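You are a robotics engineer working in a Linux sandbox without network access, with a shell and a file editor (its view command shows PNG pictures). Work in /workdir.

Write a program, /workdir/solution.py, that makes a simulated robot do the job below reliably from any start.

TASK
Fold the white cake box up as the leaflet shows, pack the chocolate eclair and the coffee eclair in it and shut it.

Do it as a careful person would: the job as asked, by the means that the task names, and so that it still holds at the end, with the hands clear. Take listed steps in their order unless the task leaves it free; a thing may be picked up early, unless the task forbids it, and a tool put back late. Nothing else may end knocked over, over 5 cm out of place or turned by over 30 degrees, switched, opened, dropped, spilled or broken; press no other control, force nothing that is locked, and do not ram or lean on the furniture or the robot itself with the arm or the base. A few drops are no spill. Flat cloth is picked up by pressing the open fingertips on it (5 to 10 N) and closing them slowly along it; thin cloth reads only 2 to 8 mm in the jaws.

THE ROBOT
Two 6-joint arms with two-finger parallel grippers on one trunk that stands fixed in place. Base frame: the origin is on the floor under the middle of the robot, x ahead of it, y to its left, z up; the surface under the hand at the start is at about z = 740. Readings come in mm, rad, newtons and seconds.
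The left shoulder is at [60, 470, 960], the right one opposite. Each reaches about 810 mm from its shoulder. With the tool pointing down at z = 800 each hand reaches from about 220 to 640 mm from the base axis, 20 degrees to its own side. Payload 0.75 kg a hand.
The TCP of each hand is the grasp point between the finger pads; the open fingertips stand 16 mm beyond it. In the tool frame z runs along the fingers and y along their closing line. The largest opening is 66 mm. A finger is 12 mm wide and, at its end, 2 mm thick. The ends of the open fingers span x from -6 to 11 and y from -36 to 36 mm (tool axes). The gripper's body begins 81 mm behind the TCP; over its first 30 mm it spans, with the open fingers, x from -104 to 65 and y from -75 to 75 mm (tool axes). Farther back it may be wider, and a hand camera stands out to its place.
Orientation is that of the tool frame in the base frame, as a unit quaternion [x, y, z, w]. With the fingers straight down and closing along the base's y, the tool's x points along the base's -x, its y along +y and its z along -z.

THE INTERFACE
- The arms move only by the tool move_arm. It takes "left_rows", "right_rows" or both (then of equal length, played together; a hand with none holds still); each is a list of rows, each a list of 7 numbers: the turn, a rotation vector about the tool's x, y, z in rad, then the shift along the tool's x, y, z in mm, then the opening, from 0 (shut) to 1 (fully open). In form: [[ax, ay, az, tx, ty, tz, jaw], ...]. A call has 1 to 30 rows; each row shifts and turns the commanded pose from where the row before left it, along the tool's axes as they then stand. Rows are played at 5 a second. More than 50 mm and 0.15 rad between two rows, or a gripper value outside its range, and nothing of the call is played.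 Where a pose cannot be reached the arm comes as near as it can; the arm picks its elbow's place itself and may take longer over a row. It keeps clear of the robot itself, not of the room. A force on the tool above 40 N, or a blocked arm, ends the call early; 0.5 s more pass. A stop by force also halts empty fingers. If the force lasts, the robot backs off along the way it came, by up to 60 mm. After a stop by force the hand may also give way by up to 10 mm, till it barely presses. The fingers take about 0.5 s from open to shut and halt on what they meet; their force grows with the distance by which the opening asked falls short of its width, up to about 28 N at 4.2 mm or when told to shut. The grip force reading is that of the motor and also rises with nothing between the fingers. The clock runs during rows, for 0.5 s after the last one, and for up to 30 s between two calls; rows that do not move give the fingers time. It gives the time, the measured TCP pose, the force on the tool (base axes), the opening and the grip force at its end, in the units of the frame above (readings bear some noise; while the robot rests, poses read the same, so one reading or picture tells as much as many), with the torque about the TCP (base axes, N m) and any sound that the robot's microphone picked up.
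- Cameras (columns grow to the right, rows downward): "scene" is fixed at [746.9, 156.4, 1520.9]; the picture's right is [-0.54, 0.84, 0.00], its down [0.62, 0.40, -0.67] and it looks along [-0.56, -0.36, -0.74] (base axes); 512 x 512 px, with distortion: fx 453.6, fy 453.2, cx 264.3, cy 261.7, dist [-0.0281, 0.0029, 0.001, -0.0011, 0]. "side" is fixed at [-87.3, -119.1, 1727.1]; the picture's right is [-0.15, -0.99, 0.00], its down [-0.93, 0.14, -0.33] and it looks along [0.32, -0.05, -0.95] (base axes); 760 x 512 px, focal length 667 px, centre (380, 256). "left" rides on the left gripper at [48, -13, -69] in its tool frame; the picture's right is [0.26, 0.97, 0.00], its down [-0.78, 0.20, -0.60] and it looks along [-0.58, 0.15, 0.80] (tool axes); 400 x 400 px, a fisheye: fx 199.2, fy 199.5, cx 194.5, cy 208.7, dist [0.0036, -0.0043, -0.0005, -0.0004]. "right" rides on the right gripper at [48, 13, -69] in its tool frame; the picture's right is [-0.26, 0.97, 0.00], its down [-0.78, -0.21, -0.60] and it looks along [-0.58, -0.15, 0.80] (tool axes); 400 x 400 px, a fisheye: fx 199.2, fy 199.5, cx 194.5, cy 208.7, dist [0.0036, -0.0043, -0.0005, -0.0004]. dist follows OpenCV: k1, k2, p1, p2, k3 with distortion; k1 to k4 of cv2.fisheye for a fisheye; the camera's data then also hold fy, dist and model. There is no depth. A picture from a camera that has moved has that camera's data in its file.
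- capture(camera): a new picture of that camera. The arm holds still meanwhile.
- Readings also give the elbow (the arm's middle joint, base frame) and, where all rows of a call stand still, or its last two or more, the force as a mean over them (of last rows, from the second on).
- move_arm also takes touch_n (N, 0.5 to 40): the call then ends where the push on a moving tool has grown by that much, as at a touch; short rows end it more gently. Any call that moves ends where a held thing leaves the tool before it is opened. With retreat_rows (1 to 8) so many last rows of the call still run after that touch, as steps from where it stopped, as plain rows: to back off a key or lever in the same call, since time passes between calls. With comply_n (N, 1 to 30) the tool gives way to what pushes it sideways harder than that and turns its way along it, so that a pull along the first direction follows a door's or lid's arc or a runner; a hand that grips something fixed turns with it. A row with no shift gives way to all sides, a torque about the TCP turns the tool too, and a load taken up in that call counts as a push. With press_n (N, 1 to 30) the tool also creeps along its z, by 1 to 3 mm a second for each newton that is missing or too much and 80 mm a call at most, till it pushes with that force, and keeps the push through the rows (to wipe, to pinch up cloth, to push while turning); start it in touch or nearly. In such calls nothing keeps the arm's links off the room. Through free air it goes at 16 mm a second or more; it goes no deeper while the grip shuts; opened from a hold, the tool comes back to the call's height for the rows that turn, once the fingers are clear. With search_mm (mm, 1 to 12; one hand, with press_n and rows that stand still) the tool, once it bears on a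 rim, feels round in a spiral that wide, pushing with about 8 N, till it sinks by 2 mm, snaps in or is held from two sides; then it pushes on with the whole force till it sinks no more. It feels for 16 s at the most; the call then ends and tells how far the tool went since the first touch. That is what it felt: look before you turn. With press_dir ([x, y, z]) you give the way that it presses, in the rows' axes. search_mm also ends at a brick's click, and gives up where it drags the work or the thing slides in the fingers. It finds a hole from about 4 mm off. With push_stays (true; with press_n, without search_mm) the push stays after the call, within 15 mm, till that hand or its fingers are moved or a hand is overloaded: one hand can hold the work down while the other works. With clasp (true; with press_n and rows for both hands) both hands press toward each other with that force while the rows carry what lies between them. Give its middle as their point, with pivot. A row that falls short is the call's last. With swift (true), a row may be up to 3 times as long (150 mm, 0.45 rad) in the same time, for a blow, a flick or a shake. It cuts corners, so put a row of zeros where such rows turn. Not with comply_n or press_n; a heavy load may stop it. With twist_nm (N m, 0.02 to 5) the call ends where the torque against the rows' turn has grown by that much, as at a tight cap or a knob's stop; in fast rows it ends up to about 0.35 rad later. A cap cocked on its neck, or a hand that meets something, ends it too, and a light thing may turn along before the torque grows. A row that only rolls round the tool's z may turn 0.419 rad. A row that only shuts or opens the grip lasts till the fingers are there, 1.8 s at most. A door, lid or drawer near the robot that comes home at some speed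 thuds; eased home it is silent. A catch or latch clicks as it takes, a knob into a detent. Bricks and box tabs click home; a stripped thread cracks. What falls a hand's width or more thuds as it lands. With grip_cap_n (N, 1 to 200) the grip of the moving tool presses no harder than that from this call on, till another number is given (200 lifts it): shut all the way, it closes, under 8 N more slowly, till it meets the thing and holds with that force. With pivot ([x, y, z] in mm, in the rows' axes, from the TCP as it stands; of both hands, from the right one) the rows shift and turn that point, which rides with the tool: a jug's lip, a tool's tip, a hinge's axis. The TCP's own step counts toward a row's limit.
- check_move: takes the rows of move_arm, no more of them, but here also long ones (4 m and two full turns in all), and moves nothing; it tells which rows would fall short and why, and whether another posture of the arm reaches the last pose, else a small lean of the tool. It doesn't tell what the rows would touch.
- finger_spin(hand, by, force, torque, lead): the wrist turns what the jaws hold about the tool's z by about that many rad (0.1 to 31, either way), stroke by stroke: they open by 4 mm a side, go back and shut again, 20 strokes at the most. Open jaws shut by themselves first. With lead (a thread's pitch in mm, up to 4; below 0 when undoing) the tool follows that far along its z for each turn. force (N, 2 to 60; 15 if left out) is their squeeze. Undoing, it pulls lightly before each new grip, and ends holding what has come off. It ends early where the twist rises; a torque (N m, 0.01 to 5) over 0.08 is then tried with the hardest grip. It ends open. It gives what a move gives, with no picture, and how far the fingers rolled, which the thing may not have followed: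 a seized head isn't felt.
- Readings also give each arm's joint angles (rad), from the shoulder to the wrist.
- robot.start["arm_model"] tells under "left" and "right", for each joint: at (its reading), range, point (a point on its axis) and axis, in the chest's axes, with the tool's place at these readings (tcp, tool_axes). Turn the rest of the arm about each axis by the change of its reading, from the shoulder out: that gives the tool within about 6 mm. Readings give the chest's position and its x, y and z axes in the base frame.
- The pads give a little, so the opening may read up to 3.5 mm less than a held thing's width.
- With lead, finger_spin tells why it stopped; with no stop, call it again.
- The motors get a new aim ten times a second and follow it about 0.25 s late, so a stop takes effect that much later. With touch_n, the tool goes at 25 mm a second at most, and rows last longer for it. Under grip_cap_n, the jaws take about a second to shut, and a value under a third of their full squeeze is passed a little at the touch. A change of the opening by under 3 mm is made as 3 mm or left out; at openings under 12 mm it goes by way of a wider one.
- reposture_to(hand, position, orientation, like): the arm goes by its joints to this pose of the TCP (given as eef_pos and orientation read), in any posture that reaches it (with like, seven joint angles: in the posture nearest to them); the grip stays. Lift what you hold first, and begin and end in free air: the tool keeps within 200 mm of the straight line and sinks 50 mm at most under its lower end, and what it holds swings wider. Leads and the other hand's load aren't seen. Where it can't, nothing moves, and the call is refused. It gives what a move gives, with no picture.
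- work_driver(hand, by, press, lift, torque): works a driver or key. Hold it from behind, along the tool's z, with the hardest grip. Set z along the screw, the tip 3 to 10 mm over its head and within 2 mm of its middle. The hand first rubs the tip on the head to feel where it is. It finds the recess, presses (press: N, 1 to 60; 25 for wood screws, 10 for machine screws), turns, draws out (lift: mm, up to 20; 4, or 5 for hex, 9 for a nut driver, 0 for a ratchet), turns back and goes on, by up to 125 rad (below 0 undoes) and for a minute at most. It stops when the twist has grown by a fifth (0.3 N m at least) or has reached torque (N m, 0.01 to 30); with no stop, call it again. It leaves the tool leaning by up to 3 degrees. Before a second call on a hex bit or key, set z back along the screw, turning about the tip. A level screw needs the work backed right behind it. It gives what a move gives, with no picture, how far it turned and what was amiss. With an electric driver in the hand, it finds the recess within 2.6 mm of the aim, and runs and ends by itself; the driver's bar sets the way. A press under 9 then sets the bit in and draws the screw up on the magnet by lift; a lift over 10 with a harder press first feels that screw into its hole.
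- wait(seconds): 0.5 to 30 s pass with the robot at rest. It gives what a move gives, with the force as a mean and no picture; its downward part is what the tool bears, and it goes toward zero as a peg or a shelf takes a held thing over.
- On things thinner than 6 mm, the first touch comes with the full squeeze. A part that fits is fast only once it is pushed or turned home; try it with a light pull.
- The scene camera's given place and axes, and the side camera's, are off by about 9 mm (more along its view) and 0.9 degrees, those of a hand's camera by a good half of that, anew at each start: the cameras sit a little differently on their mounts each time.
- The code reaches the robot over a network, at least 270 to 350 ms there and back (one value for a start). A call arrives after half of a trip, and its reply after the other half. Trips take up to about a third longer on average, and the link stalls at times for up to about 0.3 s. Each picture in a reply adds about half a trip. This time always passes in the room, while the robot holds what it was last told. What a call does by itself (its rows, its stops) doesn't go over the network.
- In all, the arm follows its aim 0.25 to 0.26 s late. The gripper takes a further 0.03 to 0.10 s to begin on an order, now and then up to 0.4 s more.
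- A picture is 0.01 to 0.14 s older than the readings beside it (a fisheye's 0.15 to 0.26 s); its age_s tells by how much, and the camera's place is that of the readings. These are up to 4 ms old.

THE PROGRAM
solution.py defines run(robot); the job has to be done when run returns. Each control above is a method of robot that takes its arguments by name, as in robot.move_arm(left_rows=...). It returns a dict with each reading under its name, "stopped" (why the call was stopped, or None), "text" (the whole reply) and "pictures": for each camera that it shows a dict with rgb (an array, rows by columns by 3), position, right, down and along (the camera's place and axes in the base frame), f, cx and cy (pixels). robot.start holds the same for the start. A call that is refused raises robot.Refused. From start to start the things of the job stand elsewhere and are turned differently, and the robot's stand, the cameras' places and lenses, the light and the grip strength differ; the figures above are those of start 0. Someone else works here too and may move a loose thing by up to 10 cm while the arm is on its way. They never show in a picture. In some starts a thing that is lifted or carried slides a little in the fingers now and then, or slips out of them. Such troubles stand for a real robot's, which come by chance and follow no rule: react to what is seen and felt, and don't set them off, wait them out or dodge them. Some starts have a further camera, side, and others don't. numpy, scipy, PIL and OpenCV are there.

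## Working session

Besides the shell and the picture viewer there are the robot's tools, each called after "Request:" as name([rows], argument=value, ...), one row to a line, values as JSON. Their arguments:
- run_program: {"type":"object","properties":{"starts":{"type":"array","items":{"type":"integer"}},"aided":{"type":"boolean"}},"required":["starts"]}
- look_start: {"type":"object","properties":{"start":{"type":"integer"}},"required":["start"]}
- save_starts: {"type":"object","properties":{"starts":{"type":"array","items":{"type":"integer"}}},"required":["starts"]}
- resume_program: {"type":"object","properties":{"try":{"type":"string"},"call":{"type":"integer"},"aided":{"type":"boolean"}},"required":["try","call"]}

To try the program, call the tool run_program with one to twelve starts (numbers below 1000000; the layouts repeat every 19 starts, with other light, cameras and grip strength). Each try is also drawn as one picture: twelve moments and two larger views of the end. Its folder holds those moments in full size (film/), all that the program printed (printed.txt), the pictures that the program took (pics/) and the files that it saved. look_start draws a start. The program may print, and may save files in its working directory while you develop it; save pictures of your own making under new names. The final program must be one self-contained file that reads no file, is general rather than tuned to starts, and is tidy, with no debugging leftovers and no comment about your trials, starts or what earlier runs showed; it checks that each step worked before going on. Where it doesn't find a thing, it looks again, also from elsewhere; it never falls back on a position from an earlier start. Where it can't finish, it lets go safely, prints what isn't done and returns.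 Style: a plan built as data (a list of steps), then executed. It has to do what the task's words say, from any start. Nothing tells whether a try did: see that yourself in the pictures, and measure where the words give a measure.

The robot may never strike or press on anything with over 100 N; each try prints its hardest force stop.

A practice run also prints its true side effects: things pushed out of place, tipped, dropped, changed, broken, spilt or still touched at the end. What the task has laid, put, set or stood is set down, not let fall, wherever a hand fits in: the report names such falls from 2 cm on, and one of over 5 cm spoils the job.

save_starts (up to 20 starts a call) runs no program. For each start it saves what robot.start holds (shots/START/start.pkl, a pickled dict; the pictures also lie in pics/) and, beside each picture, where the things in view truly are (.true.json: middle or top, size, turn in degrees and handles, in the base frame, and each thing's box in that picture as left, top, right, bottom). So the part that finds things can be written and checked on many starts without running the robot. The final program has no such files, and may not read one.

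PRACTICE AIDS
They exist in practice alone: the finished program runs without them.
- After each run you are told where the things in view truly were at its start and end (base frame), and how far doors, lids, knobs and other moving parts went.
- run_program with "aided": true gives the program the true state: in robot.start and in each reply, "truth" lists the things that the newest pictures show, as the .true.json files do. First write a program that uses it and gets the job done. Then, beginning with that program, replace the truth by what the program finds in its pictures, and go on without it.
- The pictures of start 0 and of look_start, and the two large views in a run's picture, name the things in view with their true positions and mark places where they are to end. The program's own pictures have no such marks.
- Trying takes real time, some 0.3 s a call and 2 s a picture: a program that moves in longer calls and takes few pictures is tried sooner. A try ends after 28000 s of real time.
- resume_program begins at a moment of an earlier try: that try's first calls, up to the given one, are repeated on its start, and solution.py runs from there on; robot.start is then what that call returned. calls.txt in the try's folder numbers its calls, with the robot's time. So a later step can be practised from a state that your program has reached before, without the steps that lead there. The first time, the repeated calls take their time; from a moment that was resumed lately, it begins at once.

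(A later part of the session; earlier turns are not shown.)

```bash
cd /workdir/dev && cat rig.py plan.py
```

```text
# ---------------------------------------------------------------- moving the hands

HANDS = ("left", "right")
SPAN = 66.0
REACH = 598.0
DOWN = np.diag([-1.0, 1.0, -1.0])
SOFTNESS = np.radians([0.45, 0.22, 0.2, 0.25, 0.25, 1.0])
# The hand's shape, from its fingertips: a finger from its inner face, and the rest as rods (two ends and a radius).
FINGER = np.array([(x, y, 2 - z) for z in range(0, 90, 8) for x in (-7 - 0.36 * z, 7 + 0.18 * z) for y in (-2, 4 + 0.36 * z)])
HAND_RODS = [((0, 0, -135), (0, 0, -215), 46), ((0, -55, -112), (0, 55, -112), 30), ((-85, 0, -120), (-40, 0, -130), 34),
             ((52, 0, -105), (40, 0, -115), 26)]
BALL = np.array([unit(way) for way in product((-1, 0, 1), repeat=3) if any(way)])


class Blocked(Exception):
    """An attempt cannot go on; the step may be tried again."""


def down(yaw=0.0, lean=(0.0, 0.0)):
    """Fingers down, turned by yaw about the vertical, then swung by so many degrees to point toward lean."""
    return rot(np.cross(np.radians([lean[0], lean[1], 0.0]), Z)) @ turn_z(yaw) @ DOWN


def by_finger(R, point, sign, gap):
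    """The pose that puts the tip of the finger on the tool's sign * y side at a point."""
    return pose(R, np.asarray(point, float) - R[:, 1] * sign * gap / 2)


def between(A, B, t):
    return pose(A[:3, :3] @ rot(rotvec(A[:3, :3].T @ B[:3, :3]) * t), A[:3, 3] + (B[:3, 3] - A[:3, 3]) * t)


def apart(A, B):
    return np.linalg.norm(B[:3, 3] - A[:3, 3]), np.linalg.norm(rotvec(A[:3, :3].T @ B[:3, :3]))


def shifted(T, by):
    return pose(T[:3, :3], T[:3, 3] + by)


def at_height(T, z):
    return shifted(T, Z * (z - T[2, 3]))


class Arm:
    """One arm: its calibration, and the commands that bring the true fingertips to a pose.

    A push (newtons, base axes) is made by commanding the soft joints beyond the pose."""

    def __init__(self, name):
        self.name = name
        self.offsets, self.mount = np.zeros(6), MOUNT[name]
        self.q = self.command = self.aim = None
        self.adrift = True
        self.gap = self.width = SPAN
        self.way, self.trim = np.zeros(6), np.zeros(6)
        self.push, self.load = np.zeros(3), np.zeros(3)

    def tip(self):
        return forward(self.name, self.q + self.offsets) @ TIP

    def camera(self):
        return forward(self.name, self.q + self.offsets) @ self.mount

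    def bodies(self):
        """Convex point sets that together enclose the arm and its hand."""
        _, joints, _ = chain(self.name, self.q + self.offsets)
        elbow, wrist, tip = joints[2], joints[3], self.tip()
        links = [(joints[1], 62, elbow, 62), (elbow, 62, 0.7 * elbow + 0.3 * wrist, 56), (elbow, 42, wrist, 42)]
        links += [(apply(tip, a), radius, apply(tip, b), radius) for a, b, radius in HAND_RODS]
        fingers = [apply(tip, (FINGER + Y * self.width / 2) * [1, sign, 1]) for sign in (1, -1)]
        return fingers + [np.concatenate([a + BALL * r, b + BALL * s]) for a, r, b, s in links]

    def joints_for(self, T):
        q = inverse(self.name, T @ inv(TIP))
        return None if q is None else q - self.offsets

    def stretch(self, T):
        """From the shoulder to the wrist."""
        return apply(T, [-TIP[0, 3], 0, -TIP[2, 3] - HAND_LENGTH]) - SHOULDER[self.name]

    def within_reach(self, T):
        stretch = self.stretch(T)
        return shifted(T, -unit(stretch) * max(0.0, np.linalg.norm(stretch) - REACH))

    def slack(self, q):
        """By how much each joint sags under the arm's weight, and by how much friction holds it back."""
        T, points, axes = chain(self.name, q)
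        hand = T[:3, 3] - 100 * T[:3, 2]

        def lever(point, joint):
            return axes[joint] @ np.cross(Z, point - points[joint]) / 1000

        shoulder = 0.6 * lever(points[2], 1) + 0.8 * lever(points[3], 1) + lever(hand, 1)
        elbow = 0.8 * lever(points[3], 2) + lever(hand, 2)
        sag = [0, -1.32 * shoulder, -0.4 * elbow, -6 * lever(hand, 3), -3 * lever(hand, 4), 0]
        return np.radians(sag), np.radians([0.1, 0.08 + 0.68 * shoulder, 0.3, 0.1, 0.11, 0.1])

    def rebase(self):
        """Takes the arm to be commanded to where it stands."""
        self.command, self.aim = forward(self.name, self.q + self.slack(self.q)[0]), self.tip()
        self.way, self.trim, self.load = np.zeros(6), np.zeros(6), np.zeros(3)
        self.adrift = True

    def row(self, T, gap):
        q, before = self.joints_for(T), self.joints_for(self.aim)
        if before is not None:
            self.way = np.clip(self.way + (q - before) / np.radians(0.12), -1, 1)
        sag, friction = self.slack(q)
        self.load = self.load + np.clip(self.push - self.load, -7, 7)
        give = SOFTNESS * (jacobian(self.name, q)[:3].T @ self.load) / 1000
        step = untwist(inv(self.command) @ forward(self.name, q + sag + friction * self.way + give + self.trim))
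        step /= max(1.0, np.linalg.norm(step[:3]) / 0.148, np.linalg.norm(step[3:]) / 49)
        self.command, self.aim, self.gap = self.command @ twist(step), T, gap
        return [float(x) for x in (*step, np.clip(gap / SPAN, 0, 1))]

    def parts(self, A, B):
        """Into how many rows the way from A to B has to be split."""
        distance, angle = apart(A, B)
        a, b = self.joints_for(A), self.joints_for(B)
        turn = 0 if a is None or b is None else np.abs(a - b).max()
        return int(np.ceil(max(distance / 32, angle / 0.115, turn / 0.17, 1) - 1e-6))

    def course(self, stops, step=28.0, turn=0.09):
        """Evenly spaced poses and openings through the stops, each a pose or a pose with an opening."""
        A, gap, out = self.aim, self.gap, []
        for stop in stops:
            B, to = stop if isinstance(stop, tuple) else (stop, gap)
            distance, angle = apart(A, B)
            count = int(np.ceil(max(distance / step, angle / turn, abs(to - gap) / 22, 1) - 1e-6))
            out += [(between(A, B, k / count), gap + (to - gap) * k / count) for k in range(1, count + 1)]
            A, gap = B, to
        return out

    def swing(self, T, gap):
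        """A course to T in which all joints turn evenly, and the tips stay above the straight line."""
        a, b = self.joints_for(self.aim), self.joints_for(T)
        if a is None or b is None:
            return self.course([(T, gap)])
        count, out = self.parts(self.aim, T), []
        for t in np.arange(1, count + 1) / count:
            P = forward(self.name, a + (b - a) * t + self.offsets) @ TIP
            line = self.aim[2, 3] + (T[2, 3] - self.aim[2, 3]) * t
            out.append((self.within_reach(at_height(P, max(P[2, 3], line))), self.gap + (gap - self.gap) * t))
        return out


class Rig:
    """The robot, moved by the poses of its fingertips."""

    def __init__(self, robot):
        self.robot = robot
        self.arms = {name: Arm(name) for name in HANDS}
        self.clicks = 0
        self.note(robot.start)
        for arm in self.arms.values():
            arm.rebase()

    def note(self, reply):
        for name, arm in self.arms.items():
            if f"{name}_joint angles" in reply:
                arm.q = np.delete(np.array(reply[f"{name}_joint angles"], float), 2)
                arm.width = reply[f"{name}_grip_width"]
        for heard in re.findall(r"heard:.*", reply.get("text", "")):
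            self.clicks += heard.count("click")
        return reply

    def call(self, control, **arguments):
        try:
            return self.note(getattr(self.robot, control)(**arguments))
        except self.robot.Refused as refusal:
            raise Blocked(f"{control} was refused: {refusal}") from None

    def wait(self, seconds):
        self.call("wait", seconds=seconds)

    def anchor(self, hand):
        """In free air: gives the arm an absolute command where it is, so that the commanded pose is known."""
        arm = self.arms[hand]
        arm.rebase()
        self.call("reposture_to", hand=hand, position=arm.command[:3, 3].tolist(),
                  orientation=Rotation.from_matrix(arm.command[:3, :3]).as_quat().tolist())
        arm.aim, arm.adrift = arm.tip(), False

    def refine(self, courses):
        """Pads the courses to one length, and splits the rows in which a joint would turn too far."""
        out = {hand: [(self.arms[hand].aim, None)] for hand in courses}
        for k in range(max(map(len, courses.values()))):
            goals = {hand: course[min(k, len(course) - 1)] for hand, course in courses.items()}
            parts = max(self.arms[hand].parts(out[hand][-1][0], T) for hand, (T, _) in goals.items())
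            for hand, (T, gap) in goals.items():
                out[hand] += [(between(out[hand][-1][0], T, i / parts), gap) for i in range(1, parts + 1)]
        for hand, course in out.items():
            if any(self.arms[hand].joints_for(T) is None for T, _ in course[1:]):
                raise Blocked(f"out of the {hand} hand's reach")
        return {hand: course[1:] for hand, course in out.items()}

    def play(self, courses, rest=1, patience=3, **options):
        """Plays lists of (pose, opening) for one hand or both, going on after so many stops."""
        courses = {hand: course + course[-1:] * rest for hand, course in self.refine(courses).items()}
        while any(courses.values()):
            rows = {f"{hand}_rows": [self.arms[hand].row(*goal) for goal in course[:30]]
                    for hand, course in courses.items()}
            reply = self.call("move_arm", **rows, **options)
            if "out of reach" in reply["text"]:
                for hand in courses:
                    self.arms[hand].rebase()
                raise Blocked("a pose was out of reach")
            if reply["stopped"]:
                courses, patience = self.take_up(courses, reply["stopped"]), patience - 1
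                if patience < 0:
                    raise Blocked(reply["stopped"])
                courses = self.refine(courses)
            else:
                courses = {hand: course[30:] for hand, course in courses.items()}

    def take_up(self, courses, stop):
        """What is left to play after a stop, which takes the push off both hands."""
        row = re.search(r"row (\d+)", stop)
        done = int(row.group(1)) - 1 if row else min(30, *map(len, courses.values())) - 1
        left = {}
        for hand, arm in self.arms.items():
            if hand in courses:
                left[hand] = [(arm.within_reach(arm.tip()), courses[hand][done][1])] * 3 + courses[hand][done:]
            elif arm.push.any():
                left[hand] = [(arm.aim, arm.gap)]
            arm.rebase()
        return left

    def go(self, hand, *stops, step=28.0, turn=0.09, **options):
        self.play({hand: self.arms[hand].course(stops, step, turn)}, **options)

    def follow(self, hand, course, **options):
        """Plays a course against a load, trimming the command by what the hand lags."""
        arm = self.arms[hand]
        for first in range(0, len(course), 7):
            self.play({hand: course[first:first + 7]}, **options)
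            arm.trim = np.clip(arm.trim + 0.6 * (arm.joints_for(arm.aim) - arm.q), -0.03, 0.03)

    def error(self, hand):
        arm = self.arms[hand]
        return arm.tip()[:3, 3] - arm.aim[:3, 3]

    def settle(self, hand):
        """In free air: trims the command till the fingertips are where they were sent."""
        arm = self.arms[hand]
        for _ in range(2):
            if np.linalg.norm(self.error(hand)) > 1.5:
                arm.trim = np.clip(arm.trim + 0.8 * (arm.joints_for(arm.aim) - arm.q), -0.02, 0.02)
                self.go(hand, arm.aim)

    def rise(self, hand, height, **options):
        arm = self.arms[hand]
        if arm.aim[2, 3] < TABLE + height - 2:
            self.go(hand, arm.within_reach(at_height(arm.aim, TABLE + height)), **options)

    def travel(self, hand, T, gap=None, height=100.0, rest=1):
        """Up to a height over the table, and from there through free air to T."""
        arm = self.arms[hand]
        self.rise(hand, height, rest=0)
        if arm.adrift:
            self.anchor(hand)
        arm.trim = np.zeros(6)
        self.play({hand: arm.swing(arm.within_reach(T), arm.gap if gap is None else gap)}, rest, patience=0)


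# ---------------------------------------------------------------- the plan

# act(bench, attempt, *things) makes one attempt, and done(bench) judges it by what was last seen. poses are
# those that the hands must be able to take (box frame); holder is the hand that pins the box down meanwhile.
Step = namedtuple("Step", "words act things done poses holder tries")


def at_least(**angles):
    return lambda bench: all(bench.box.angles[name.replace("_", " ")] >= angle for name, angle in angles.items())


def stands(name, angle):
    return lambda bench: bench.box.angles[name] >= angle


def holds(count):
    return lambda bench: len(bench.packed) >= count


def is_shut(bench):
    return bench.box.angles["back"] > 80 and bench.box.angles["back"] + bench.box.angles["lid"] > 174


def taking(hand, *goals):
    return [(hand, goal[0] if isinstance(goal, tuple) else goal) for goal in goals]


def build_plan():
    """The leaflet's steps in their order, with the packing before the last."""
    left_ahead = ("left", pose(down(90, (5, -35)), [0, 60, BOARD]))
    left_inside = ("left", pose(down(90, (5, -33)), [0, 22, BOARD]))
    right_upright = ("right", pose(down(90, (0, 15)), [0, -30, BOARD]))
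    right_leaning = ("right", pose(down(-90, (0, 25)), [0, 3, BOARD]))
    sides = [Wall("far side", 81.5, 0, 0, 49, 90, 55), Wall("near side", -81.5, 0, 180, 49, -90, 55)]
    inner = Wall("top", 0, 135.6, 90, 53, -90, 32)
    wings = [Wall("far wing", 77.2, -232, 0, 40, 90, 25), Wall("near wing", -77.2, -232, 180, 40, -90, 25)]
    flap = Wall("flap", 0, -299.1, -90, 40, 90, 12)
    back_ears = [Ear(f"{side} back ear", "right", (0, 10), 14) for side in SIDES]
    front_ears = [Ear("far front ear", "left", (12, -32), 25), Ear("near front ear", "left", (0, -30), 25)]

    rolling = (taking("left", on_inner(0, 60, 0), on_inner(45, 52, 0), scoop(150, 4), on_front(5), on_front(82))
               + taking("left", *[scoop(*key) for key in ROLL], PINCH) + taking("right", on_roll(60, 80, 54)))
    lifting = taking("right", on_flap(0, 59, 0), on_flap(48, 59, 0), from_behind(-330, 12),
                     *[behind_lid(*key) for key in BACK_UP[1:]])
    packing = taking("left", *[pose(down(90, (0, -24)), slot + 6 * Z) for slot in SLOTS])
    shutting = taking("left", BACKSTOP, shoehorn(69, 55)) + taking("right", behind_lid(42, 9, 50, 60, 18, 64), on_corner(84))
    finishing = lifting + packing + shutting

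    return [
        Step("find the things and calibrate", lambda bench, _: survey(bench), (), lambda bench: bench.calibrated,
             [], None, 3),
        *[Step(f"stand the {wall.name} wall up", raise_wall, (wall,), stands(wall.name, 72), wall.poses(), None, 12)
          for wall in sides],
        *[Step(f"fold the {ear.name} in", fold_ear, (ear,), stands(ear.name, 55), ear.poses(), holder, 3)
          for ears, holder in ((back_ears, left_ahead), (front_ears, right_upright)) for ear in ears],
        Step("lift the inner wall's edge", raise_wall, (inner,), stands("top", 54), inner.poses(), None, 14),
        Step("lift the front wall off the table", lift_front, (), stands("front", 15), rolling, right_leaning, 3),
        Step("roll the inner wall into its slots", roll_front, (), stands("front", 82), rolling, right_leaning, 3),
        *[Step(f"stand the lid's {wall.name} up", raise_wall, (wall,), stands(wall.name, 86), wall.poses(), None, 14)
          for wall in wings],
        Step("stand the lid's flap up", raise_wall, (flap,), stands("flap", 51), flap.poses(), None, 12),
        Step("set the back ears square", overfold_ears, (back_ears,), at_least(far_back_ear=80, near_back_ear=80),
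             finishing, left_inside, 2),
        Step("lift the lid off the table", lift_lid, (),
             lambda bench: bench.box.angles["back"] + bench.box.angles["lid"] > 11, finishing, left_inside, 3),
        Step("raise the back wall", raise_back, (), stands("back", 30), finishing, left_inside, 3),
        Step("pack the first eclair", pack_eclair, (), holds(1), packing, None, 5),
        Step("pack the second eclair", pack_eclair, (), holds(2), packing, None, 5),
        Step("shut the lid", shut_lid, (), is_shut, shutting, None, 3),
    ]


def needs(step):
    return step.poses + ([step.holder] if step.holder else [])


def perform(bench, step, following):
    """Attempts a step till it is seen to be done; False if it never is."""
    for attempt in range(step.tries):
        try:
            if step.poses:
                bench.make_room(needs(step), needs(following))
            bench.hold(step.holder)
            step.act(bench, attempt, *step.things)
        except Blocked as reason:
            print(f"{step.words}: {reason}")
            if not recover(bench):
                continue
        if step.done(bench):
            return True
    return False


def recover(bench):
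    """Draws both hands clear and looks at the box afresh; False if that fails too."""
    for _ in range(3):
        try:
            bench.back_off()
            if bench.calibrated:
                bench.observe(*HANDS)
            return True
        except Blocked:
            pass
    return False


def run(robot):
    bench, plan = Bench(robot), build_plan()
    for index, step in enumerate(plan):
        if not perform(bench, step, plan[min(index + 1, len(plan) - 1)]):
            recover(bench)
            print("Not done:", "; ".join(step.words for step in plan[index:]))
            return
    print("The box is folded, packed and shut.")
```

```bash
cd /workdir/dev && cat kin.py shim.py mk.py util.py lg.py st.py sv.py h.py ds.py ev.py ed.py
```

```text
import re
from collections import namedtuple
from copy import copy, deepcopy
from itertools import product

import cv2
import numpy as np
from scipy.spatial import cKDTree
from scipy.spatial.transform import Rotation

# ---------------------------------------------------------------- geometry and kinematics

TABLE = 740.0
HAND_LENGTH = 199.7
SHOULDER = {"left": np.array([60.0, 470.0, 960.0]), "right": np.array([60.0, -470.0, 960.0])}
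MIRROR = {"left": np.array([-1, 1, 1, -1, 1, -1.0]), "right": np.ones(6)}
Q_LOW = np.array([-3.054, -1.815, 0.035, -3.054, -1.833, -3.054])
Q_HIGH = np.array([3.054, 1.222, 3.107, 3.054, 2.199, 3.054])
X, Y, Z = np.eye(3)


def rot(vector):
    return cv2.Rodrigues(np.asarray(vector, float))[0]


def turn_z(degrees):
    return rot(Z * np.radians(degrees))


def rotvec(matrix):
    return Rotation.from_matrix(matrix).as_rotvec()


def pose(R=np.eye(3), p=(0, 0, 0)):
    T = np.eye(4)
    T[:3, :3], T[:3, 3] = R, p
    return T


def inv(T):
    return pose(T[:3, :3].T, -T[:3, :3].T @ T[:3, 3])


def apply(T, points):
    return np.asarray(points, float) @ T[:3, :3].T + T[:3, 3]


def twist(x):
    return pose(rot(x[:3]), x[3:])


def untwist(T):
    return np.r_[rotvec(T[:3, :3]), T[:3, 3]]


def on_table(place):
    """The pose of a place (x, y, yaw in degrees) on the table."""
    return pose(turn_z(place[2]), [place[0], place[1], TABLE])


def place_of(T):
    return np.array([T[0, 3], T[1, 3], np.degrees(np.arctan2(T[1, 0], T[0, 0]))])


def unit(v):
    v = np.asarray(v, float)
    return v / np.linalg.norm(v)


FLANGE = rot(Y * np.pi / 2)
TIP = pose(p=[4.0, 0, 16])
MOUNT = {"left": pose(rot(np.radians([-31.2, -23.98, 72.42])), [48, -12.7, -70]),
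         "right": pose(rot(np.radians([-25.7, -33.38, 100.82])), [48, 12.7, -70])}


def chain(hand, q):
    """Tool pose, and the points and axes of the six joints."""
    q = np.asarray(q) * MIRROR[hand]
    R1 = rot(Z * q[0])
    R2 = R1 @ rot(Y * q[1])
    R3 = R2 @ rot(Y * (q[2] - np.pi / 2))
    R4 = R3 @ rot(X * q[3])
    R5 = R4 @ rot(Y * q[4])
    R6 = R5 @ rot(X * q[5])
    shoulder = SHOULDER[hand]
    elbow = shoulder + R2 @ [60, 0, 300]
    wrist = elbow + R3 @ [300, 0, 0]
    points = np.array([shoulder, shoulder, elbow, wrist, wrist, wrist])
    axes = np.array([Z, R1[:, 1], R1[:, 1], R3[:, 0], R4[:, 1], R5[:, 0]]) * MIRROR[hand][:, None]
    return pose(R6 @ FLANGE, wrist + R5 @ [HAND_LENGTH, 0, 0]), points, axes


def forward(hand, q):
    return chain(hand, q)[0]


def jacobian(hand, q):
    T, points, axes = chain(hand, q)
    return np.vstack([np.cross(axes, T[:3, 3] - points).T, axes.T])


def inverse(hand, T):
    """Elbow-up joint angles for a tool pose, or None where it is out of reach."""
    w = T[:3, 3] - HAND_LENGTH * T[:3, 2] - SHOULDER[hand]
    yaw = np.arctan2(w[1], w[0])
    r = np.hypot(w[0], w[1])
    d = np.hypot(r, w[2])
    upper, bend = np.hypot(60, 300), np.arctan2(60, 300)
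    if d > upper + 299.5:
        return None
    lift = np.arccos((upper ** 2 + d ** 2 - 300 ** 2) / (2 * upper * d))
    knee = np.arccos((upper ** 2 + 300 ** 2 - d ** 2) / (2 * upper * 300))
    q2 = np.pi / 2 - np.arctan2(w[2], r) - lift - bend
    q3 = np.pi - knee + bend
    M = (rot(Z * yaw) @ rot(Y * (q2 + q3 - np.pi / 2))).T @ T[:3, :3] @ FLANGE.T
    q = np.array([yaw, q2, q3, np.arctan2(M[1, 0], -M[2, 0]), np.arccos(np.clip(M[0, 0], -1, 1)),
                  np.arctan2(M[0, 1], M[0, 2])]) * MIRROR[hand]
    return q if np.all(q > Q_LOW) and np.all(q < Q_HIGH) else None


# ---- development shim
import pickle, base64, sys, traceback, time as _time
LOG, TRUE, COUNT, MARK = [], {}, [0], {}
SHORT = {'left side':'far side','right side':'near side','left front ear':'far front ear','right front ear':'near front ear','left back ear':'far back ear','right back ear':'near back ear','left lid wing':'far wing','right lid wing':'near wing','front wall':'front','wall top':'top','inner wall':'inner','back wall':'back','lid flap':'flap','white cake box':'box'}
def _truth(r):
    for t in r.get('truth') or []:
        n = t['name'].replace('white cake box ', ''); TRUE[SHORT.get(n, n)] = t
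def _where():
    f, out = sys._getframe(2), []
    while f:
        out.append(f'{f.f_code.co_name}:{f.f_lineno}'); f = f.f_back
    return out
def _entry(s, kind, **kw):
    LOG.append(dict(kind=kind, n=COUNT[0], t=MARK.get('t', 0), truth=dict(TRUE), cpu=_time.process_time(), box=deepcopy(s.box.__dict__) if getattr(s, 'box', None) else None, **kw)); return LOG[-1]
_call = Rig.call
def call(s, control, **kw):
    COUNT[0] += 1
    try: r = _call(s, control, **kw)
    except Blocked as e:
        _entry(s, 'refused', why=str(e), stack=_where()); raise
    _truth(r); MARK['t'] = r.get('time_s', MARK.get('t', 0))
    e = _entry(s, 'pic' if control == 'capture' else 'move', control=control, stack=_where(), r={k: v for k, v in r.items() if k not in ('pictures', 'truth')},
               arms={h: deepcopy(a.__dict__) for h, a in s.arms.items()})
    if control == 'capture':
        e.update(cam=kw['camera'], pic={k: v for k, v in r['pictures'][kw['camera']].items() if k != 'rgb'}, fixed=dict(s.fixed), leaflet=s.leaflet, tray=s.tray)
    return r
Rig.call = call
def true_box():
    b = TRUE['box']; return np.array([b['centre'][0], b['centre'][1], (b['yaw'] + 360) % 360 - 180])
_observe = Bench.observe
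def observe(s, *hands):
    prior = deepcopy(s.box.__dict__)
    try: views = _observe(s, *hands)
    except Blocked:
        _entry(s, 'observe', prior=prior, ok=False, hands=hands); views = None
        if 'place' not in FLAGS: raise
        s.box.doubts = {n: min(d, 3.0) for n, d in s.box.doubts.items()}
    else: _entry(s, 'observe', prior=prior, ok=True, hands=hands, agree=agreement(views, s.box))
    if 'angles' in FLAGS and TRUE:
        for n in s.box.angles:
            if n in TRUE: s.box.angles[n] = float(TRUE[n]['now'])
        if s.box.angles['front'] < 75: s.box.angles['top'] += 0.87 * s.box.angles['inner']; s.box.angles['inner'] = 0.0
    if 'place' in FLAGS and TRUE:
        if 'dB' not in MARK: MARK['dB'] = on_table(s.box.place) @ inv(on_table(true_box()))
        s.box.place = place_of(MARK['dB'] @ on_table(true_box()))
    return views
Bench.observe = observe
_find_eclair = find_eclair
def find_eclair(views, centre, reach, others=()):
    found = _find_eclair(views, centre, reach, others)
    LOG.append(dict(kind='eclair', n=COUNT[0], t=MARK.get('t', 0), truth=dict(TRUE), box=None, found=found, args=(centre, reach, list(others))))
    if 'eclair' not in FLAGS: return found
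    ps = [place_of(MARK['dB'] @ on_table([*t['centre'][:2], (t['yaw'] + 90) % 180 - 90])) for n, t in TRUE.items() if 'eclair' in n]
    ps = [p for p in ps if np.all(np.abs(p[:2] - np.array(centre[:2])) < np.array(reach) + 10) and all(np.linalg.norm(p[:2] - o[:2]) > 20 for o in others)]
    return (min(ps, key=lambda p: np.linalg.norm(p[:2] - found[0][:2])), 0.9) if ps else (found[0], 0.0)
def _save(bench):
    d = {k: v for k, v in bench.__dict__.items() if k not in ('robot', 'arms', 'box')}
    return pickle.dumps(dict(d=d, arms={h: a.__dict__ for h, a in bench.arms.items()}, box=bench.box.__dict__ if bench.box else None, n=COUNT[0], truth=TRUE, mark=MARK))
class Stop(BaseException): pass
_plan = build_plan
def build_plan():
    def spy(i, step):
        def act(bench, attempt, *things):
            if MARK.get('moved') != COUNT[0] and 'nomark' not in FLAGS and LOG and LOG[-1]['kind'] != 'move': bench.wait(0.5)
            _entry(bench, 'attempt', step=i, words=step.words, attempt=attempt, state=_save(bench))
            MARK['step'] = i
            if i > LAST: raise Stop()
            try: step.act(bench, attempt, *things)
            except Blocked as e:
                _entry(bench, 'blocked', step=i, why=str(e)); raise
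            _entry(bench, 'acted', step=i, done=bool(step.done(bench)))
        return step._replace(act=act)
    plan = [spy(i, s) for i, s in enumerate(_plan())]
    MARK_PLAN[:] = plan
    return plan[FIRST:]
MARK_PLAN = []
_init = Bench.__init__
def init(s, robot):
    _truth(robot.start)
    if not STATE: return _init(s, robot)
    st = pickle.loads(base64.b64decode(STATE))
    s.__dict__.update(st['d']); s.robot = robot; s.arms = {h: Arm(h) for h in HANDS}
    for h in HANDS: s.arms[h].__dict__.update(st['arms'][h])
    s.box = Box(np.zeros(3)); s.box.__dict__.update(st['box']); COUNT[0] = st['n']; MARK.update(st['mark'])
    TRUE.update({**st['truth'], **TRUE}); BENCH.append(s)
Bench.__init__ = init
BENCH = []
_perform = perform
def perform(bench, step, following):
    if bench.holder and BENCH:
        BENCH.clear()
        for p in MARK_PLAN:
            if p.holder and p.holder[0] == bench.holder[0] and np.allclose(p.holder[1], bench.holder[1]): bench.holder = p.holder
    return _perform(bench, step, following) or ('goon' in FLAGS and MARK.get('step', 0) > 6 and (recover(bench) or True))
_run = run
def run(robot):
    try: globals().get('experiment', _run)(robot)
    except Stop: print('stopped for practice')
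    except Exception: print(traceback.format_exc()[-900:])
    finally: pickle.dump(LOG, open('log.pkl', 'wb'))
# usage: mk.py final | mk.py [from=RUN[.start]:call] [last=N] [flags=a,b] [exp=file]
import sys,pickle,glob,base64
D='/workdir/dev/'
src=''.join(open(D+p+'.py').read() for p in 'head kin cam model rig see calib job ops plan'.split() if glob.glob(D+p+'.py'))
o=dict(a.split('=') for a in sys.argv[1:] if '=' in a)
if 'final' not in sys.argv:
    state,first='',0
    if 'from' in o:
        r,n=o['from'].split(':'); a=r.split('.'); run=sorted(glob.glob(f'/workdir/runs/{int(a[0]):03d}_'+(f'start{a[1]}' if len(a)>1 else '*')))[0]
        e=[l for l in pickle.load(open(run+'/log.pkl','rb')) if l['kind']=='attempt' and l['n']==int(n)][0]
        state,first=base64.b64encode(e['state']).decode(),int(o.get('first',e['step'])); print(run,e['words'])
    src+=f"\nSTATE={state!r}\nFIRST={first}\nLAST={o.get('last',99)}\nFLAGS={o.get('flags','').split(',')!r}\n"+open(D+'shim.py').read()
    if 'exp' in o: src+=open(D+o['exp']).read()
open('/workdir/solution.py','w').write(src)
compile(src,'solution.py','exec')
import pickle,glob,json,sys,time,os
for _f in 'kin cam model rig see calib job ops plan'.split(): exec(open(f'/workdir/dev/{_f}.py').read())
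np.set_printoptions(suppress=True,linewidth=200,precision=1)
def rundir(n):
    a=str(n).split('.'); return sorted(glob.glob(f'/workdir/runs/{int(a[0]):03d}_'+(f'start{a[1]}' if len(a)>1 else '*')))[0]
def load(n): return pickle.load(open(rundir(n)+'/log.pkl','rb'))
def pics(n): return [l for l in load(n) if l['kind']=='pic']
def truth(s):
    things={}
    for f in glob.glob(f'/workdir/shots/{s}/pics/*.true.json'):
        for t in json.load(open(f))['things']: things[t['name'].replace('white cake box ','')]=t
    return things
def start(s): return pickle.load(open(f'/workdir/shots/{s}/start.pkl','rb'))
def tplace(b,add=180): return np.array([b['centre'][0],b['centre'][1],(b['yaw']+add+180)%360-180])
def rectify(p,T,u0,u1,v0,v1,s=2,z=3):
    U,V=np.meshgrid(np.arange(u1,u0,-1/s),np.arange(v1,v0,-1/s),indexing='ij')
    px=project(p,apply(T,np.stack([U,V,U*0+z],-1))).astype('f4')
    return cv2.remap(p['rgb'][:,:,::-1].copy(),px[...,0],px[...,1],cv2.INTER_CUBIC)
def overlay(v,box,S=1.0,white=False):
    im=v.picture['rgb'][:,:,::-1].copy() if not white else cv2.cvtColor((127+127*v.white).astype('u1'),cv2.COLOR_GRAY2BGR)
    im=cv2.resize(im,None,fx=S,fy=S,interpolation=cv2.INTER_CUBIC)
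    i,_,px,n=silhouette(v,box)
    if len(px):
        o,f=find_edges(v,px,n,2)
        for q,ok in zip(px,f): cv2.circle(im,tuple(((q+.5)*S-.5).round().astype(int)),1,(0,200,0) if ok else (0,0,255),-1)
    return im
def sheet(ims,cols,size=None):
    size=size or ims[0].shape[0]
    def sq(a):
        m=(a.shape[1]-a.shape[0])//2; a=a[:,m:m+a.shape[0]]; return cv2.resize(a,(size,size),interpolation=cv2.INTER_AREA)
    ims=[sq(a) for a in ims]
    while len(ims)%cols: ims.append(ims[0]*0)
    cv2.imwrite('/workdir/v/m.png',np.vstack([np.hstack(ims[i:i+cols]) for i in range(0,len(ims),cols)]))
_D={}
def load(n):
    d=rundir(n); L=pickle.load(open(d+'/log.pkl','rb')); files=sorted((f for f in glob.glob(d+'/pics/*.png') if not os.path.basename(f).startswith('000_')),key=lambda f:int(os.path.basename(f).split('_')[0]))
    P=[e for e in L if e['kind']=='pic']
    for e,f in zip(P,files[-len(P):] if P else []): e['file']=f
    return L
def picture(e):
    p=dict(e['pic'])
    if 'rgb' not in p: p['rgb']=cv2.imread(e['file'])[:,:,::-1].copy()
    return p
def mkview(e,doubt=None):
    class B(Bench):
        def __init__(s): pass
        def call(s,c,camera): return {'pictures':{camera:picture(e)}}
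    b=B(); b.arms={h:Arm(h) for h in HANDS}
    for h in HANDS: b.arms[h].__dict__.update(e['arms'][h])
    b.fixed,b.leaflet,b.tray=e['fixed'],e['leaflet'],e['tray']
    return b.view(e['cam'],doubt)
def mkbox(d):
    b=Box(np.zeros(3)); b.__dict__.update(deepcopy(d)); return b
def observes(L):
    """(entry, picture entries, true box) for each observe"""
    out=[];dB=None
    for i,e in enumerate(L):
        if e['kind']=='observe':
            k=len(e['hands'])+len(L[i-1].get('fixed',{})); ps=L[i-k:i]; t=None
            if 'box' in e['truth']:
                P=on_table(tplace(e['truth']['box']))
                if dB is None: dB=on_table(e['box']['place'])@inv(P)
                t=Box(place_of(dB@P))
                for n in t.angles: t.angles[n]=float(e['truth'].get(n,{}).get('now',e['box']['angles'][n]))
            out.append((e,ps,t))
    return out
def wire(v,box,im,S,col):
    for p in box.polygons(PANELS)[1::2]:
        cv2.polylines(im,[(((v.pixels(p)+.5)*S-.5)*8).round().astype('i4')],True,col,1,cv2.LINE_AA,3)
def crop(v,box,im,S,size):
    px=v.pixels(box.rim()); px=px[v.shows(px)]; c=(px.min(0)+px.max(0))/2; h=max(px.max(0)-px.min(0))/2+15
    M=np.array([[1,0,-(c[0]-h)*S],[0,1,-(c[1]-h)*S]])*size/(2*h*S); return cv2.warpAffine(im,M,(size,size),flags=cv2.INTER_AREA)
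def show(v,box,size=400,white=False,mode='o'):
    S=2; im=overlay(v,box,S,white) if mode=='o' else cv2.resize(v.picture['rgb'][:,:,::-1].copy(),None,fx=S,fy=S,interpolation=cv2.INTER_CUBIC)
    if mode=='w': wire(v,box,im,S,(255,0,0))
    return crop(v,box,im,S,size)
# lg.py RUN[.start] [a b]  : attempts, or all calls from a to b ;  lg.py RUN all -> one line per start
exec(open('/workdir/dev/util.py').read())
AB={'far side':'fs','near side':'ns','far front ear':'ffe','near front ear':'nfe','far back ear':'fbe','near back ear':'nbe','far wing':'fw','near wing':'nw','front':'fr','top':'top','inner':'in','back':'bk','lid':'lid','flap':'fl'}
I=lambda v:','.join(f'{x:.0f}' for x in v)
def tang(e): return {n:e['truth'][n]['now'] for n in AB if n in e['truth'] and 'now' in e['truth'][n]}
def tb(e): return tplace(e['truth']['box']) if 'box' in e['truth'] else None
def diffs(e,lim=4):
    t=tang(e); return ' '.join(f"{AB[n]}:{e['box']['angles'][n]:.0f}/{t[n]:.0f}" for n in t if abs(e['box']['angles'][n]-t[n])>lim)
< truncated lines 320-328 >
...d=e['box']['place']-place_of(dB@on_table(tb(e))); worst=max(worst,np.hypot(d[0],d[1])+abs(d[2])*1.5)
        if e['kind'] in('blocked','acted'):
            t=tang(e) or (e['box']['angles'] if e['box'] else {}); ch=' '.join(f'{AB[n]}={v:.0f}' for n,v in t.items() if abs(v-said.get(n,0))>=2); said.update({n:v for n,v in t.items() if abs(v-said.get(n,0))>=2})
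            if lo<=step<=hi: print(line,'|',ch,'|',I(e['box']['place']) if e['box'] else '',f'e{worst:.0f}' if worst>3 else '',f's{stops}' if stops else '',diffs(e) if e['box'] else '', e.get('why','')[:70] or ('OK' if e['done'] else ''))
        if e['kind']=='refused' and lo<=step<=hi: print('   refused',e['n'],e['why'][:150])
def calls(L,a,b):
    said={};dB=np.eye(4);first=True;last=None
    st=[e for e in L if e['kind']=='attempt']
    if st and 'dB' in pickle.loads(st[-1]['state'])['mark']: dB=pickle.loads(st[-1]['state'])['mark']['dB']; first=False
    for e in L:
        if e['kind']=='observe' and e['ok'] and first and tb(e) is not None: dB=on_table(e['box']['place'])@inv(on_table(tb(e))); first=False
        t=tang(e); ch=' '.join(f'{AB[n]}={v:.0f}' for n,v in t.items() if abs(v-said.get(n,0))>=1.5); said.update({n:v for n,v in t.items() if abs(v-said.get(n,0))>=1.5})
        if not a<=e['n']<=b: last=e if e['kind']=='move' else last; continue
        if e['kind']=='move':
            B=dB@on_table(tb(e)) if tb(e) is not None else on_table(e['box']['place']); out=''
            for h in HANDS:
                A=Arm(h);A.__dict__.update(e['arms'][h])
                if A.aim[2,3]<TABLE+200 and (last is None or np.abs(last['arms'][h]['q']-A.q).max()>0.003 or abs(last['arms'][h]['width']-A.width)>.5):
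                    out+=f" {h[0]} {I((inv(B)@A.tip())[:3,3])} e{I(B[:3,:3].T@(A.tip()-A.aim)[:3,3])} w{A.width:.0f} F{I(B[:3,:3].T@e['r'][h+'_wrist_force'])}"
            fn=[s for s in e['stack'] if s.split(':')[0] not in('call','play','go','move','trace','bear','wait','travel','rise','follow','<listcomp>')][0]
            P=place_of(B); mv=I(P) if last is None or tb(e) is None or np.abs(tb(e)-tb(last)).max()>=1 else ''
            tl=e['truth'].get('box',{}).get('tilt')
            print(f"{e['n']} {fn}{out} {ch} {mv}",f't{tl}' if tl else '',('STOP '+e['r']['stopped'][10:60]) if e['r'].get('stopped') else '',*re.findall('heard:.*|out of reach',e['r'].get('text','')))
            last=e
        elif e['kind']=='observe': print(f"{e['n']} OBS",e['hands'],e.get('agree'),'' if e['ok'] else 'FAILED',I(e['box']['place']-place_of(dB@on_table(tb(e)))) if tb(e) is not None else I(e['box']['place']),diffs(e,3))
        elif e['kind']!='pic': print(e['n'],e['kind'],e.get('words',''),e.get('why',''))
if __name__=='__main__':
    a=sys.argv
    if len(a)>2 and a[2]=='all':
        for d in sorted(glob.glob(f'/workdir/runs/{int(a[1]):03d}_*')):
            print('==',d[-12:]); attempts(pickle.load(open(d+'/log.pkl','rb')),*map(int,a[3:]))
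    elif len(a)>2 and a[2]=='s': attempts(load(a[1]),*map(int,a[3:]))
    elif len(a)>2: calls(load(a[1]),int(a[2]),int(a[3]))
    else: attempts(load(a[1]))
# st.py RUN [lo hi]: one line per start and step: the outcome of each attempt
exec(open('/workdir/dev/lg.py').read().split("if __name__")[0])
KEY={1:['far side'],2:['near side'],3:['far back ear'],4:['near back ear'],5:['far front ear'],6:['near front ear'],7:['top','inner'],8:['front','top','inner'],9:['front','top'],10:['far wing'],11:['near wing'],12:['flap'],13:['far back ear','near back ear'],14:['back','lid'],15:['back','lid'],18:['back','lid','flap']}
lo,hi=map(int,sys.argv[2:4]) if len(sys.argv)>2 else (0,99)
for d in sorted(glob.glob(f'/workdir/runs/{int(sys.argv[1]):03d}_*'),key=lambda d:int(re.search(r'start(\d+)',d).group(1))):
    L=pickle.load(open(d+'/log.pkl','rb')); out='';last=-1;stops=0
    for e in L:
        if e['kind']=='attempt':
            stops=0
            if e['step']!=last and lo<=e['step']<=hi: out+=f" |{e['step']}@{e['n']}:"
            last=e['step']
        if e['kind']=='move' and e['r'].get('stopped'): stops+=1
        if e['kind'] in('acted','blocked') and lo<=last<=hi:
            t=tang(e) or (e['box']['angles'] if e['box'] else {})
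            out+=' '+('/'.join(f'{t.get(k,0):.0f}' for k in KEY[last]) if last in KEY else 'ok' if e.get('done') else 'no')+('s'*min(stops,3))+(f"({e['why'][:22]})" if 'why' in e else '')
    print(d.split('start')[1],f"{L[-1]['t']:.0f}s",out)
# replays logged surveys offline
import os; os.environ['OMP_NUM_THREADS']='1'; os.environ['OPENBLAS_NUM_THREADS']='1'
exec(open('/workdir/dev/h.py').read()); cv2.setNumThreads(1)
from multiprocessing import Pool
PAR.update({k:float(v) for k,v in (a.split('=') for a in sys.argv[1:] if '=' in a and not a.startswith('keys'))})
class Fake(Bench):
    def __init__(s,L):
        s.P=[e for e in L if e['kind']=='pic']; s.k=0
        s.arms={h:Arm(h) for h in HANDS}; s.sync(); s.fixed=dict(s.P[0]['fixed']); s.box=s.leaflet=s.tray=s.holder=s.seen_from=None; s.packed=[]
    def sync(s):
        for h in HANDS: s.arms[h].q=s.P[s.k]['arms'][h]['q']; s.arms[h].width=s.P[s.k]['arms'][h]['width']
    def travel(s,*a,**k): s.sync()
    def park(s,h): s.sync()
    def call(s,c,camera):
        while s.P[s.k]['cam']!=camera: s.k+=1
        s.sync(); e=s.P[s.k]; s.k+=1; return {'pictures':{camera:picture(e)}}
_sb=sight_blank; SB=[]
def sight_blank(view,place,reach):
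    r=_sb(view,place,reach); SB.append('+' if r else '-'); return r
calibration_pose=lambda *a:None
def work(key):
    L=load(key); b=Fake(L); SB.clear(); t0=time.process_time()
    try: survey(b)
    except Blocked as e: return f'{key} {"".join(SB)} BLOCKED {e}'
    dt=time.process_time()-t0; D=ds(key); tr=[e for e in L if e['kind']=='observe'][0]['truth']
    dB=on_table(b.box.place)@inv(on_table(tplace(tr['box'])))
    ty=tr['small baking tray']; lf=tr['cake box leaflet']
    et=b.tray-place_of(dB@on_table(tplace(ty,0))); et[2]=(et[2]+90)%180-90
    el=b.leaflet-D[1]['ps'][0]['leaflet']
    diffs=[];tw=[]
    for o in D[1:36:2]:
        p=dict(o['ps'][0]); 
        if p['cam'] not in HANDS: continue
        ps=[]
        for p in o['ps']:
            p=dict(p); p['fixed']=b.fixed; p['arms']={h:{**p['arms'][h],'offsets':b.arms[h].offsets,'mount':b.arms[h].mount} for h in HANDS}
            if p['cam'] in HANDS or p['cam'] in b.fixed: ps.append(mkview(p))
        pl=[]
        for vs in (ps[:1],ps[1:]):
            t=nbox(o['true']); t.doubts={n:(1.0 if a>1 else 0) for n,a in t.angles.items()}
            for v in vs: v.doubt=v.doubt*.01
            fit_box(vs,t,(6,4,2,2)); pl.append(t.place)
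        diffs.append(pl[0]-pl[1])
    diffs=np.array(diffs)
    return f"{key} {''.join(SB[:4])} {''.join(SB[4:]).count('-')} {dt:.0f}s place{b.box.place-tplace(tr['box'])} tray{et} leaf{el} hand-fixed mean{diffs.mean(0)} sd{diffs.std(0)}"
if __name__=='__main__':
    keys=[k for k in KEYS if k[:2] in ('70','71') and k not in('70.12','70.5')]
    for a in sys.argv:
        if a.startswith('keys='): keys=a[5:].split(',')
    with Pool(2) as p:
        for r in p.imap(work,keys): print(r)
exec(open('/workdir/dev/util.py').read())
def ds(key): return pickle.load(open(f'/workdir/ds/{key}.pkl','rb'))
KEYS=sorted(os.path.basename(f)[:-4] for f in glob.glob('/workdir/ds/*.pkl'))
def views_of(o): return [mkview(p) for p in o['ps']]
def nbox(d):
    b=mkbox(d)
    if 'inner' in b.angles:
        if b.angles['inner']==0 and b.doubts['inner']==0 and 'stale' not in d: b.angles['top']/=.935
        b.angles['top']+=b.angles.pop('inner'); di=b.doubts.pop('inner')
        if di>=8: b.doubts['top']=3
    return b
def draw(v,box,size=480,S=3):
    im=cv2.resize(v.picture['rgb'][:,:,::-1].copy(),None,fx=S,fy=S,interpolation=cv2.INTER_CUBIC)
    m=cv2.resize(v.clear,None,fx=S,fy=S)<.5; im[m,0]=np.minimum(255,im[m,0].astype(int)+70)
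    e=edges_seen(v,box)
    lk=ramp(contrasts(v,e,np.outer(np.maximum(1,v.scale(e.point)),np.arange(-2,3)),2),PAR['c0'],PAR['c1']).max(1) if len(e.px) else []
    for q,n,b,l in zip(e.px,e.normal,e.cut,lk):
        p=((q+.5)*S-.5); c=(0,200,0) if l>.4 else (0,0,255)
        cv2.circle(im,tuple(p.round().astype(int)),2,c,-1)
    return crop(v,box,im,S,size)
AB={'far side':'fs','near side':'ns','far front ear':'ffe','near front ear':'nfe','far back ear':'fbe','near back ear':'nbe','far wing':'fw','near wing':'nw','front':'fr','top':'top','back':'bk','lid':'lid','flap':'fl'}
def errs(b,t): return b.place-t.place,{n:b.angles[n]-t.angles[n] for n in b.angles}
def run_one(o,cams=None):
    vs=[mkview(p) for p in o['ps'] if not cams or p['cam'] in cams]; b=nbox(o['prior'])
    watch=[n for n,d in b.doubts.items() if d>=8]
    t0=time.process_time(); ag=track_box(vs,b,20.0); return b,tuple(int(x) for x in ag),time.process_time()-t0,vs,watch
def cases(lst,cams=('left','right','scene'),size=380,cols=4,true=False):
    ims=[]
    for key,i in lst:
        o=ds(key)[i]; t=nbox(o['true']); b,ag,dt,vs,w=run_one(o,cams)
        ims+=[draw(v,t if true else b,size*2) for v in vs]
        print(key,i,ag,f'{dt:.1f}s',' '.join(f"{AB[n]}:{b.angles[n]:.0f}/{t.angles[n]:.0f}" for n in b.angles if abs(b.angles[n]-t.angles[n])>3))
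    sheet(ims,cols,size)
# ds.py RUN... : adds the observes of these runs to /workdir/ds/RUN_start.pkl (prior, true box, picture entries)
exec(open('/workdir/dev/util.py').read())
SHORT = {'left side':'far side','right side':'near side','left front ear':'far front ear','right front ear':'near front ear','left back ear':'far back ear','right back ear':'near back ear','left lid wing':'far wing','right lid wing':'near wing','front wall':'front','wall top':'top','inner wall':'inner','back wall':'back','lid flap':'flap','white cake box':'box'}
C={}
for d in glob.glob('/workdir/runs/071_*'):
    t=[e for e in pickle.load(open(d+'/log.pkl','rb')) if e['kind']=='observe'][0]['truth']
    if 'flap' in t and 'inner' in t:
        d=np.array(t['inner']['centre'])-t['flap']['centre']; B=on_table([*t['box']['centre'][:2],np.degrees(np.arctan2(d[1],d[0]))-90])
        for n in PANELS:
            if n in t: C.setdefault(n,[]).append(apply(inv(B),t[n]['centre']))
C={n:np.r_[np.mean(v,0)[:2],1.5] for n,v in C.items()}; C['base']=np.array([0,0,1.5])
def true_box(tr,angles):
    b=Box(tplace(tr['box']))
    for n in b.angles: b.angles[n]=float(tr.get(n,{}).get('now',angles[n]))
    P=panel_poses(b.angles); ns=[n for n in PANELS if n in tr]; m=np.array([apply(P[n],C[n]) for n in ns]+[C['base']]); g=np.array([tr[n]['centre'] for n in ns]+[tr['box']['centre']])
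    x=b.place; ok=np.linalg.norm(apply(on_table(x),m)-g,axis=1)<5
    x0=x.copy()
    x,_=solve(lambda x:np.r_[(apply(on_table(x),m)-g)[ok,:2].ravel(),(x-x0)*[.1,.1,.5]],x,[.01]*3,2); b.place=x
    b.stale=[n for n,o in zip(ns,ok) if not o]; b.tilt=tr['box'].get('tilt',0)
    return b
if __name__=='__main__':
  print({n:c[:2] for n,c in C.items()})
  os.makedirs('/workdir/ds',exist_ok=True)
  for r in sys.argv[1:]:
    for d in sorted(glob.glob(f'/workdir/runs/{int(r):03d}_*')):
        key=f"{int(r)}.{d.split('start')[1]}"; L=load(key); out=[]; dB=None; step=0
        st=[e for e in L if e['kind']=='attempt']
        if st and st[0]['step']>0: dB=pickle.loads(st[0]['state'])['mark']['dB']
        for i,e in enumerate(L):
            if e['kind']=='attempt': step=e['step']
            if e['kind']=='observe' and 'box' in e['truth']:
                k=len(e['hands'])+len(L[i-1].get('fixed',{})); ps=L[i-k:i]
                t=true_box(e['truth'],e['box']['angles'])
                if dB is None: dB=on_table(e['box']['place'])@inv(on_table(t.place))
                t.place=place_of(dB@on_table(t.place))
                fn=[s.split(':')[0] for s in ps[0]['stack'] if s.split(':')[0] not in ('call','view','observe','<listcomp>','inspect')][0]
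                out.append(dict(key=key,n=e['n'],step=step,fn=fn,prior=e['prior'],true=t.__dict__,ps=[{k:p[k] for k in ('cam','pic','file','arms','fixed','leaflet','tray')} for p in ps],got=e['box'],ok=e['ok']))
        pickle.dump(out,open(f'/workdir/ds/{key}.pkl','wb')); print(key,len(out),sum(bool(o['true']['stale']) for o in out),end=' | ')
# ev.py NAME [noside] [watched] [par=val...] [keys=a,b]: evaluates the tracker on the data set
import os; os.environ['OMP_NUM_THREADS']='1'; os.environ['OPENBLAS_NUM_THREADS']='1'
exec(open('/workdir/dev/h.py').read()); cv2.setNumThreads(1)
from multiprocessing import Pool
opt=dict(a.split('=') for a in sys.argv[2:] if '=' in a)
keys=opt.pop('keys').split(',') if 'keys' in opt else KEYS
PAR.update({k:float(v) for k,v in opt.items()})
cams=('left','right','scene') if 'noside' in sys.argv else None
def work(key):
    out=[]
    for i,o in enumerate(ds(key)):
        if cams and not any(p['cam'] in cams for p in o['ps']): continue
        if 'watched' in sys.argv and max(o['prior']['doubts'].values())<8: continue
        t=nbox(o['true']); b,ag,dt,vs,w=run_one(o,cams); d,da=errs(b,t)
        out.append(dict(key=key,i=i,fn=o['fn'],d=d,da=da,w=w,ag=ag,dt=dt,b=b.angles,t=t.angles,stale=t.stale,tilt=t.tilt,prior=o['prior']))
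    return out
def report(R,lim=6):
    for key in sorted({r['key'] for r in R}):
        rs=[r for r in R if r['key']==key]; m=np.median([r['d'] for r in rs],0)
        for r in rs: r['e']=np.hypot(*(r['d']-m)[:2])+1.5*abs((r['d']-m)[2])
    e=np.array([r['e'] for r in R]); print('place',np.percentile(e,[50,90,99,100]),'cpu',np.mean([r['dt'] for r in R]).round(2),'agree',np.percentile([r['ag'][0]/max(1,r['ag'][1]) for r in R],[0,1,5,50]).round(2)*100)
    for n in AB:
        x=np.array([r['da'][n] for r in R if n in r['w'] and n not in r['stale']])
        if len(x): print(f'{AB[n]} n{len(x)} m{np.median(x):.1f} p90={np.percentile(abs(x),90):.1f} >{lim}:{(abs(x)>lim).sum()}',end=' | ')
    print()
    for r in R:
        bad=[f"{AB[n]}:{r['b'][n]:.0f}/{r['t'][n]:.0f}"+('?' if n in r['stale'] else '') for n in r['w'] if abs(r['da'][n])>lim]
        if bad or r['e']>4: print(r['key'],r['i'],r['fn'][:9],f"e{r['e']:.0f}",r['ag'],*bad,end=' ; ')
if __name__=='__main__':
    with Pool(2) as p: R=sum(p.map(work,keys,1),[])
    pickle.dump(R,open(f'/tmp/ev_{sys.argv[1]}.pkl','wb')); report(R)
def rep(f,a,b,n=1):
    p='/workdir/dev/'+f+'.py'; s=open(p).read()
    assert s.count(a)>=1 and (n==0 or s.count(a)==n),(f,a[:60],s.count(a))
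    open(p,'w').write(s.replace(a,b))
def func(f,name,new):
    """replace a top-level def/class (or a method, name with leading spaces)"""
    import re
    p='/workdir/dev/'+f+'.py'; L=open(p).read().split('\n'); ind=len(name)-len(name.lstrip())
    i=[k for k,l in enumerate(L) if re.match(' '*ind+r'(def|class) '+name.strip()+r'\b',l)]; assert len(i)==1,(name,i); i=i[0]
    j=i+1
    while j<len(L) and (not L[j].strip() or len(L[j])-len(L[j].lstrip())>ind): j+=1
    while not L[j-1].strip(): j-=1
    open(p,'w').write('\n'.join(L[:i]+(new.strip('\n').split('\n') if new else [])+L[j+(0 if new else 2-(ind>0)):]))
```

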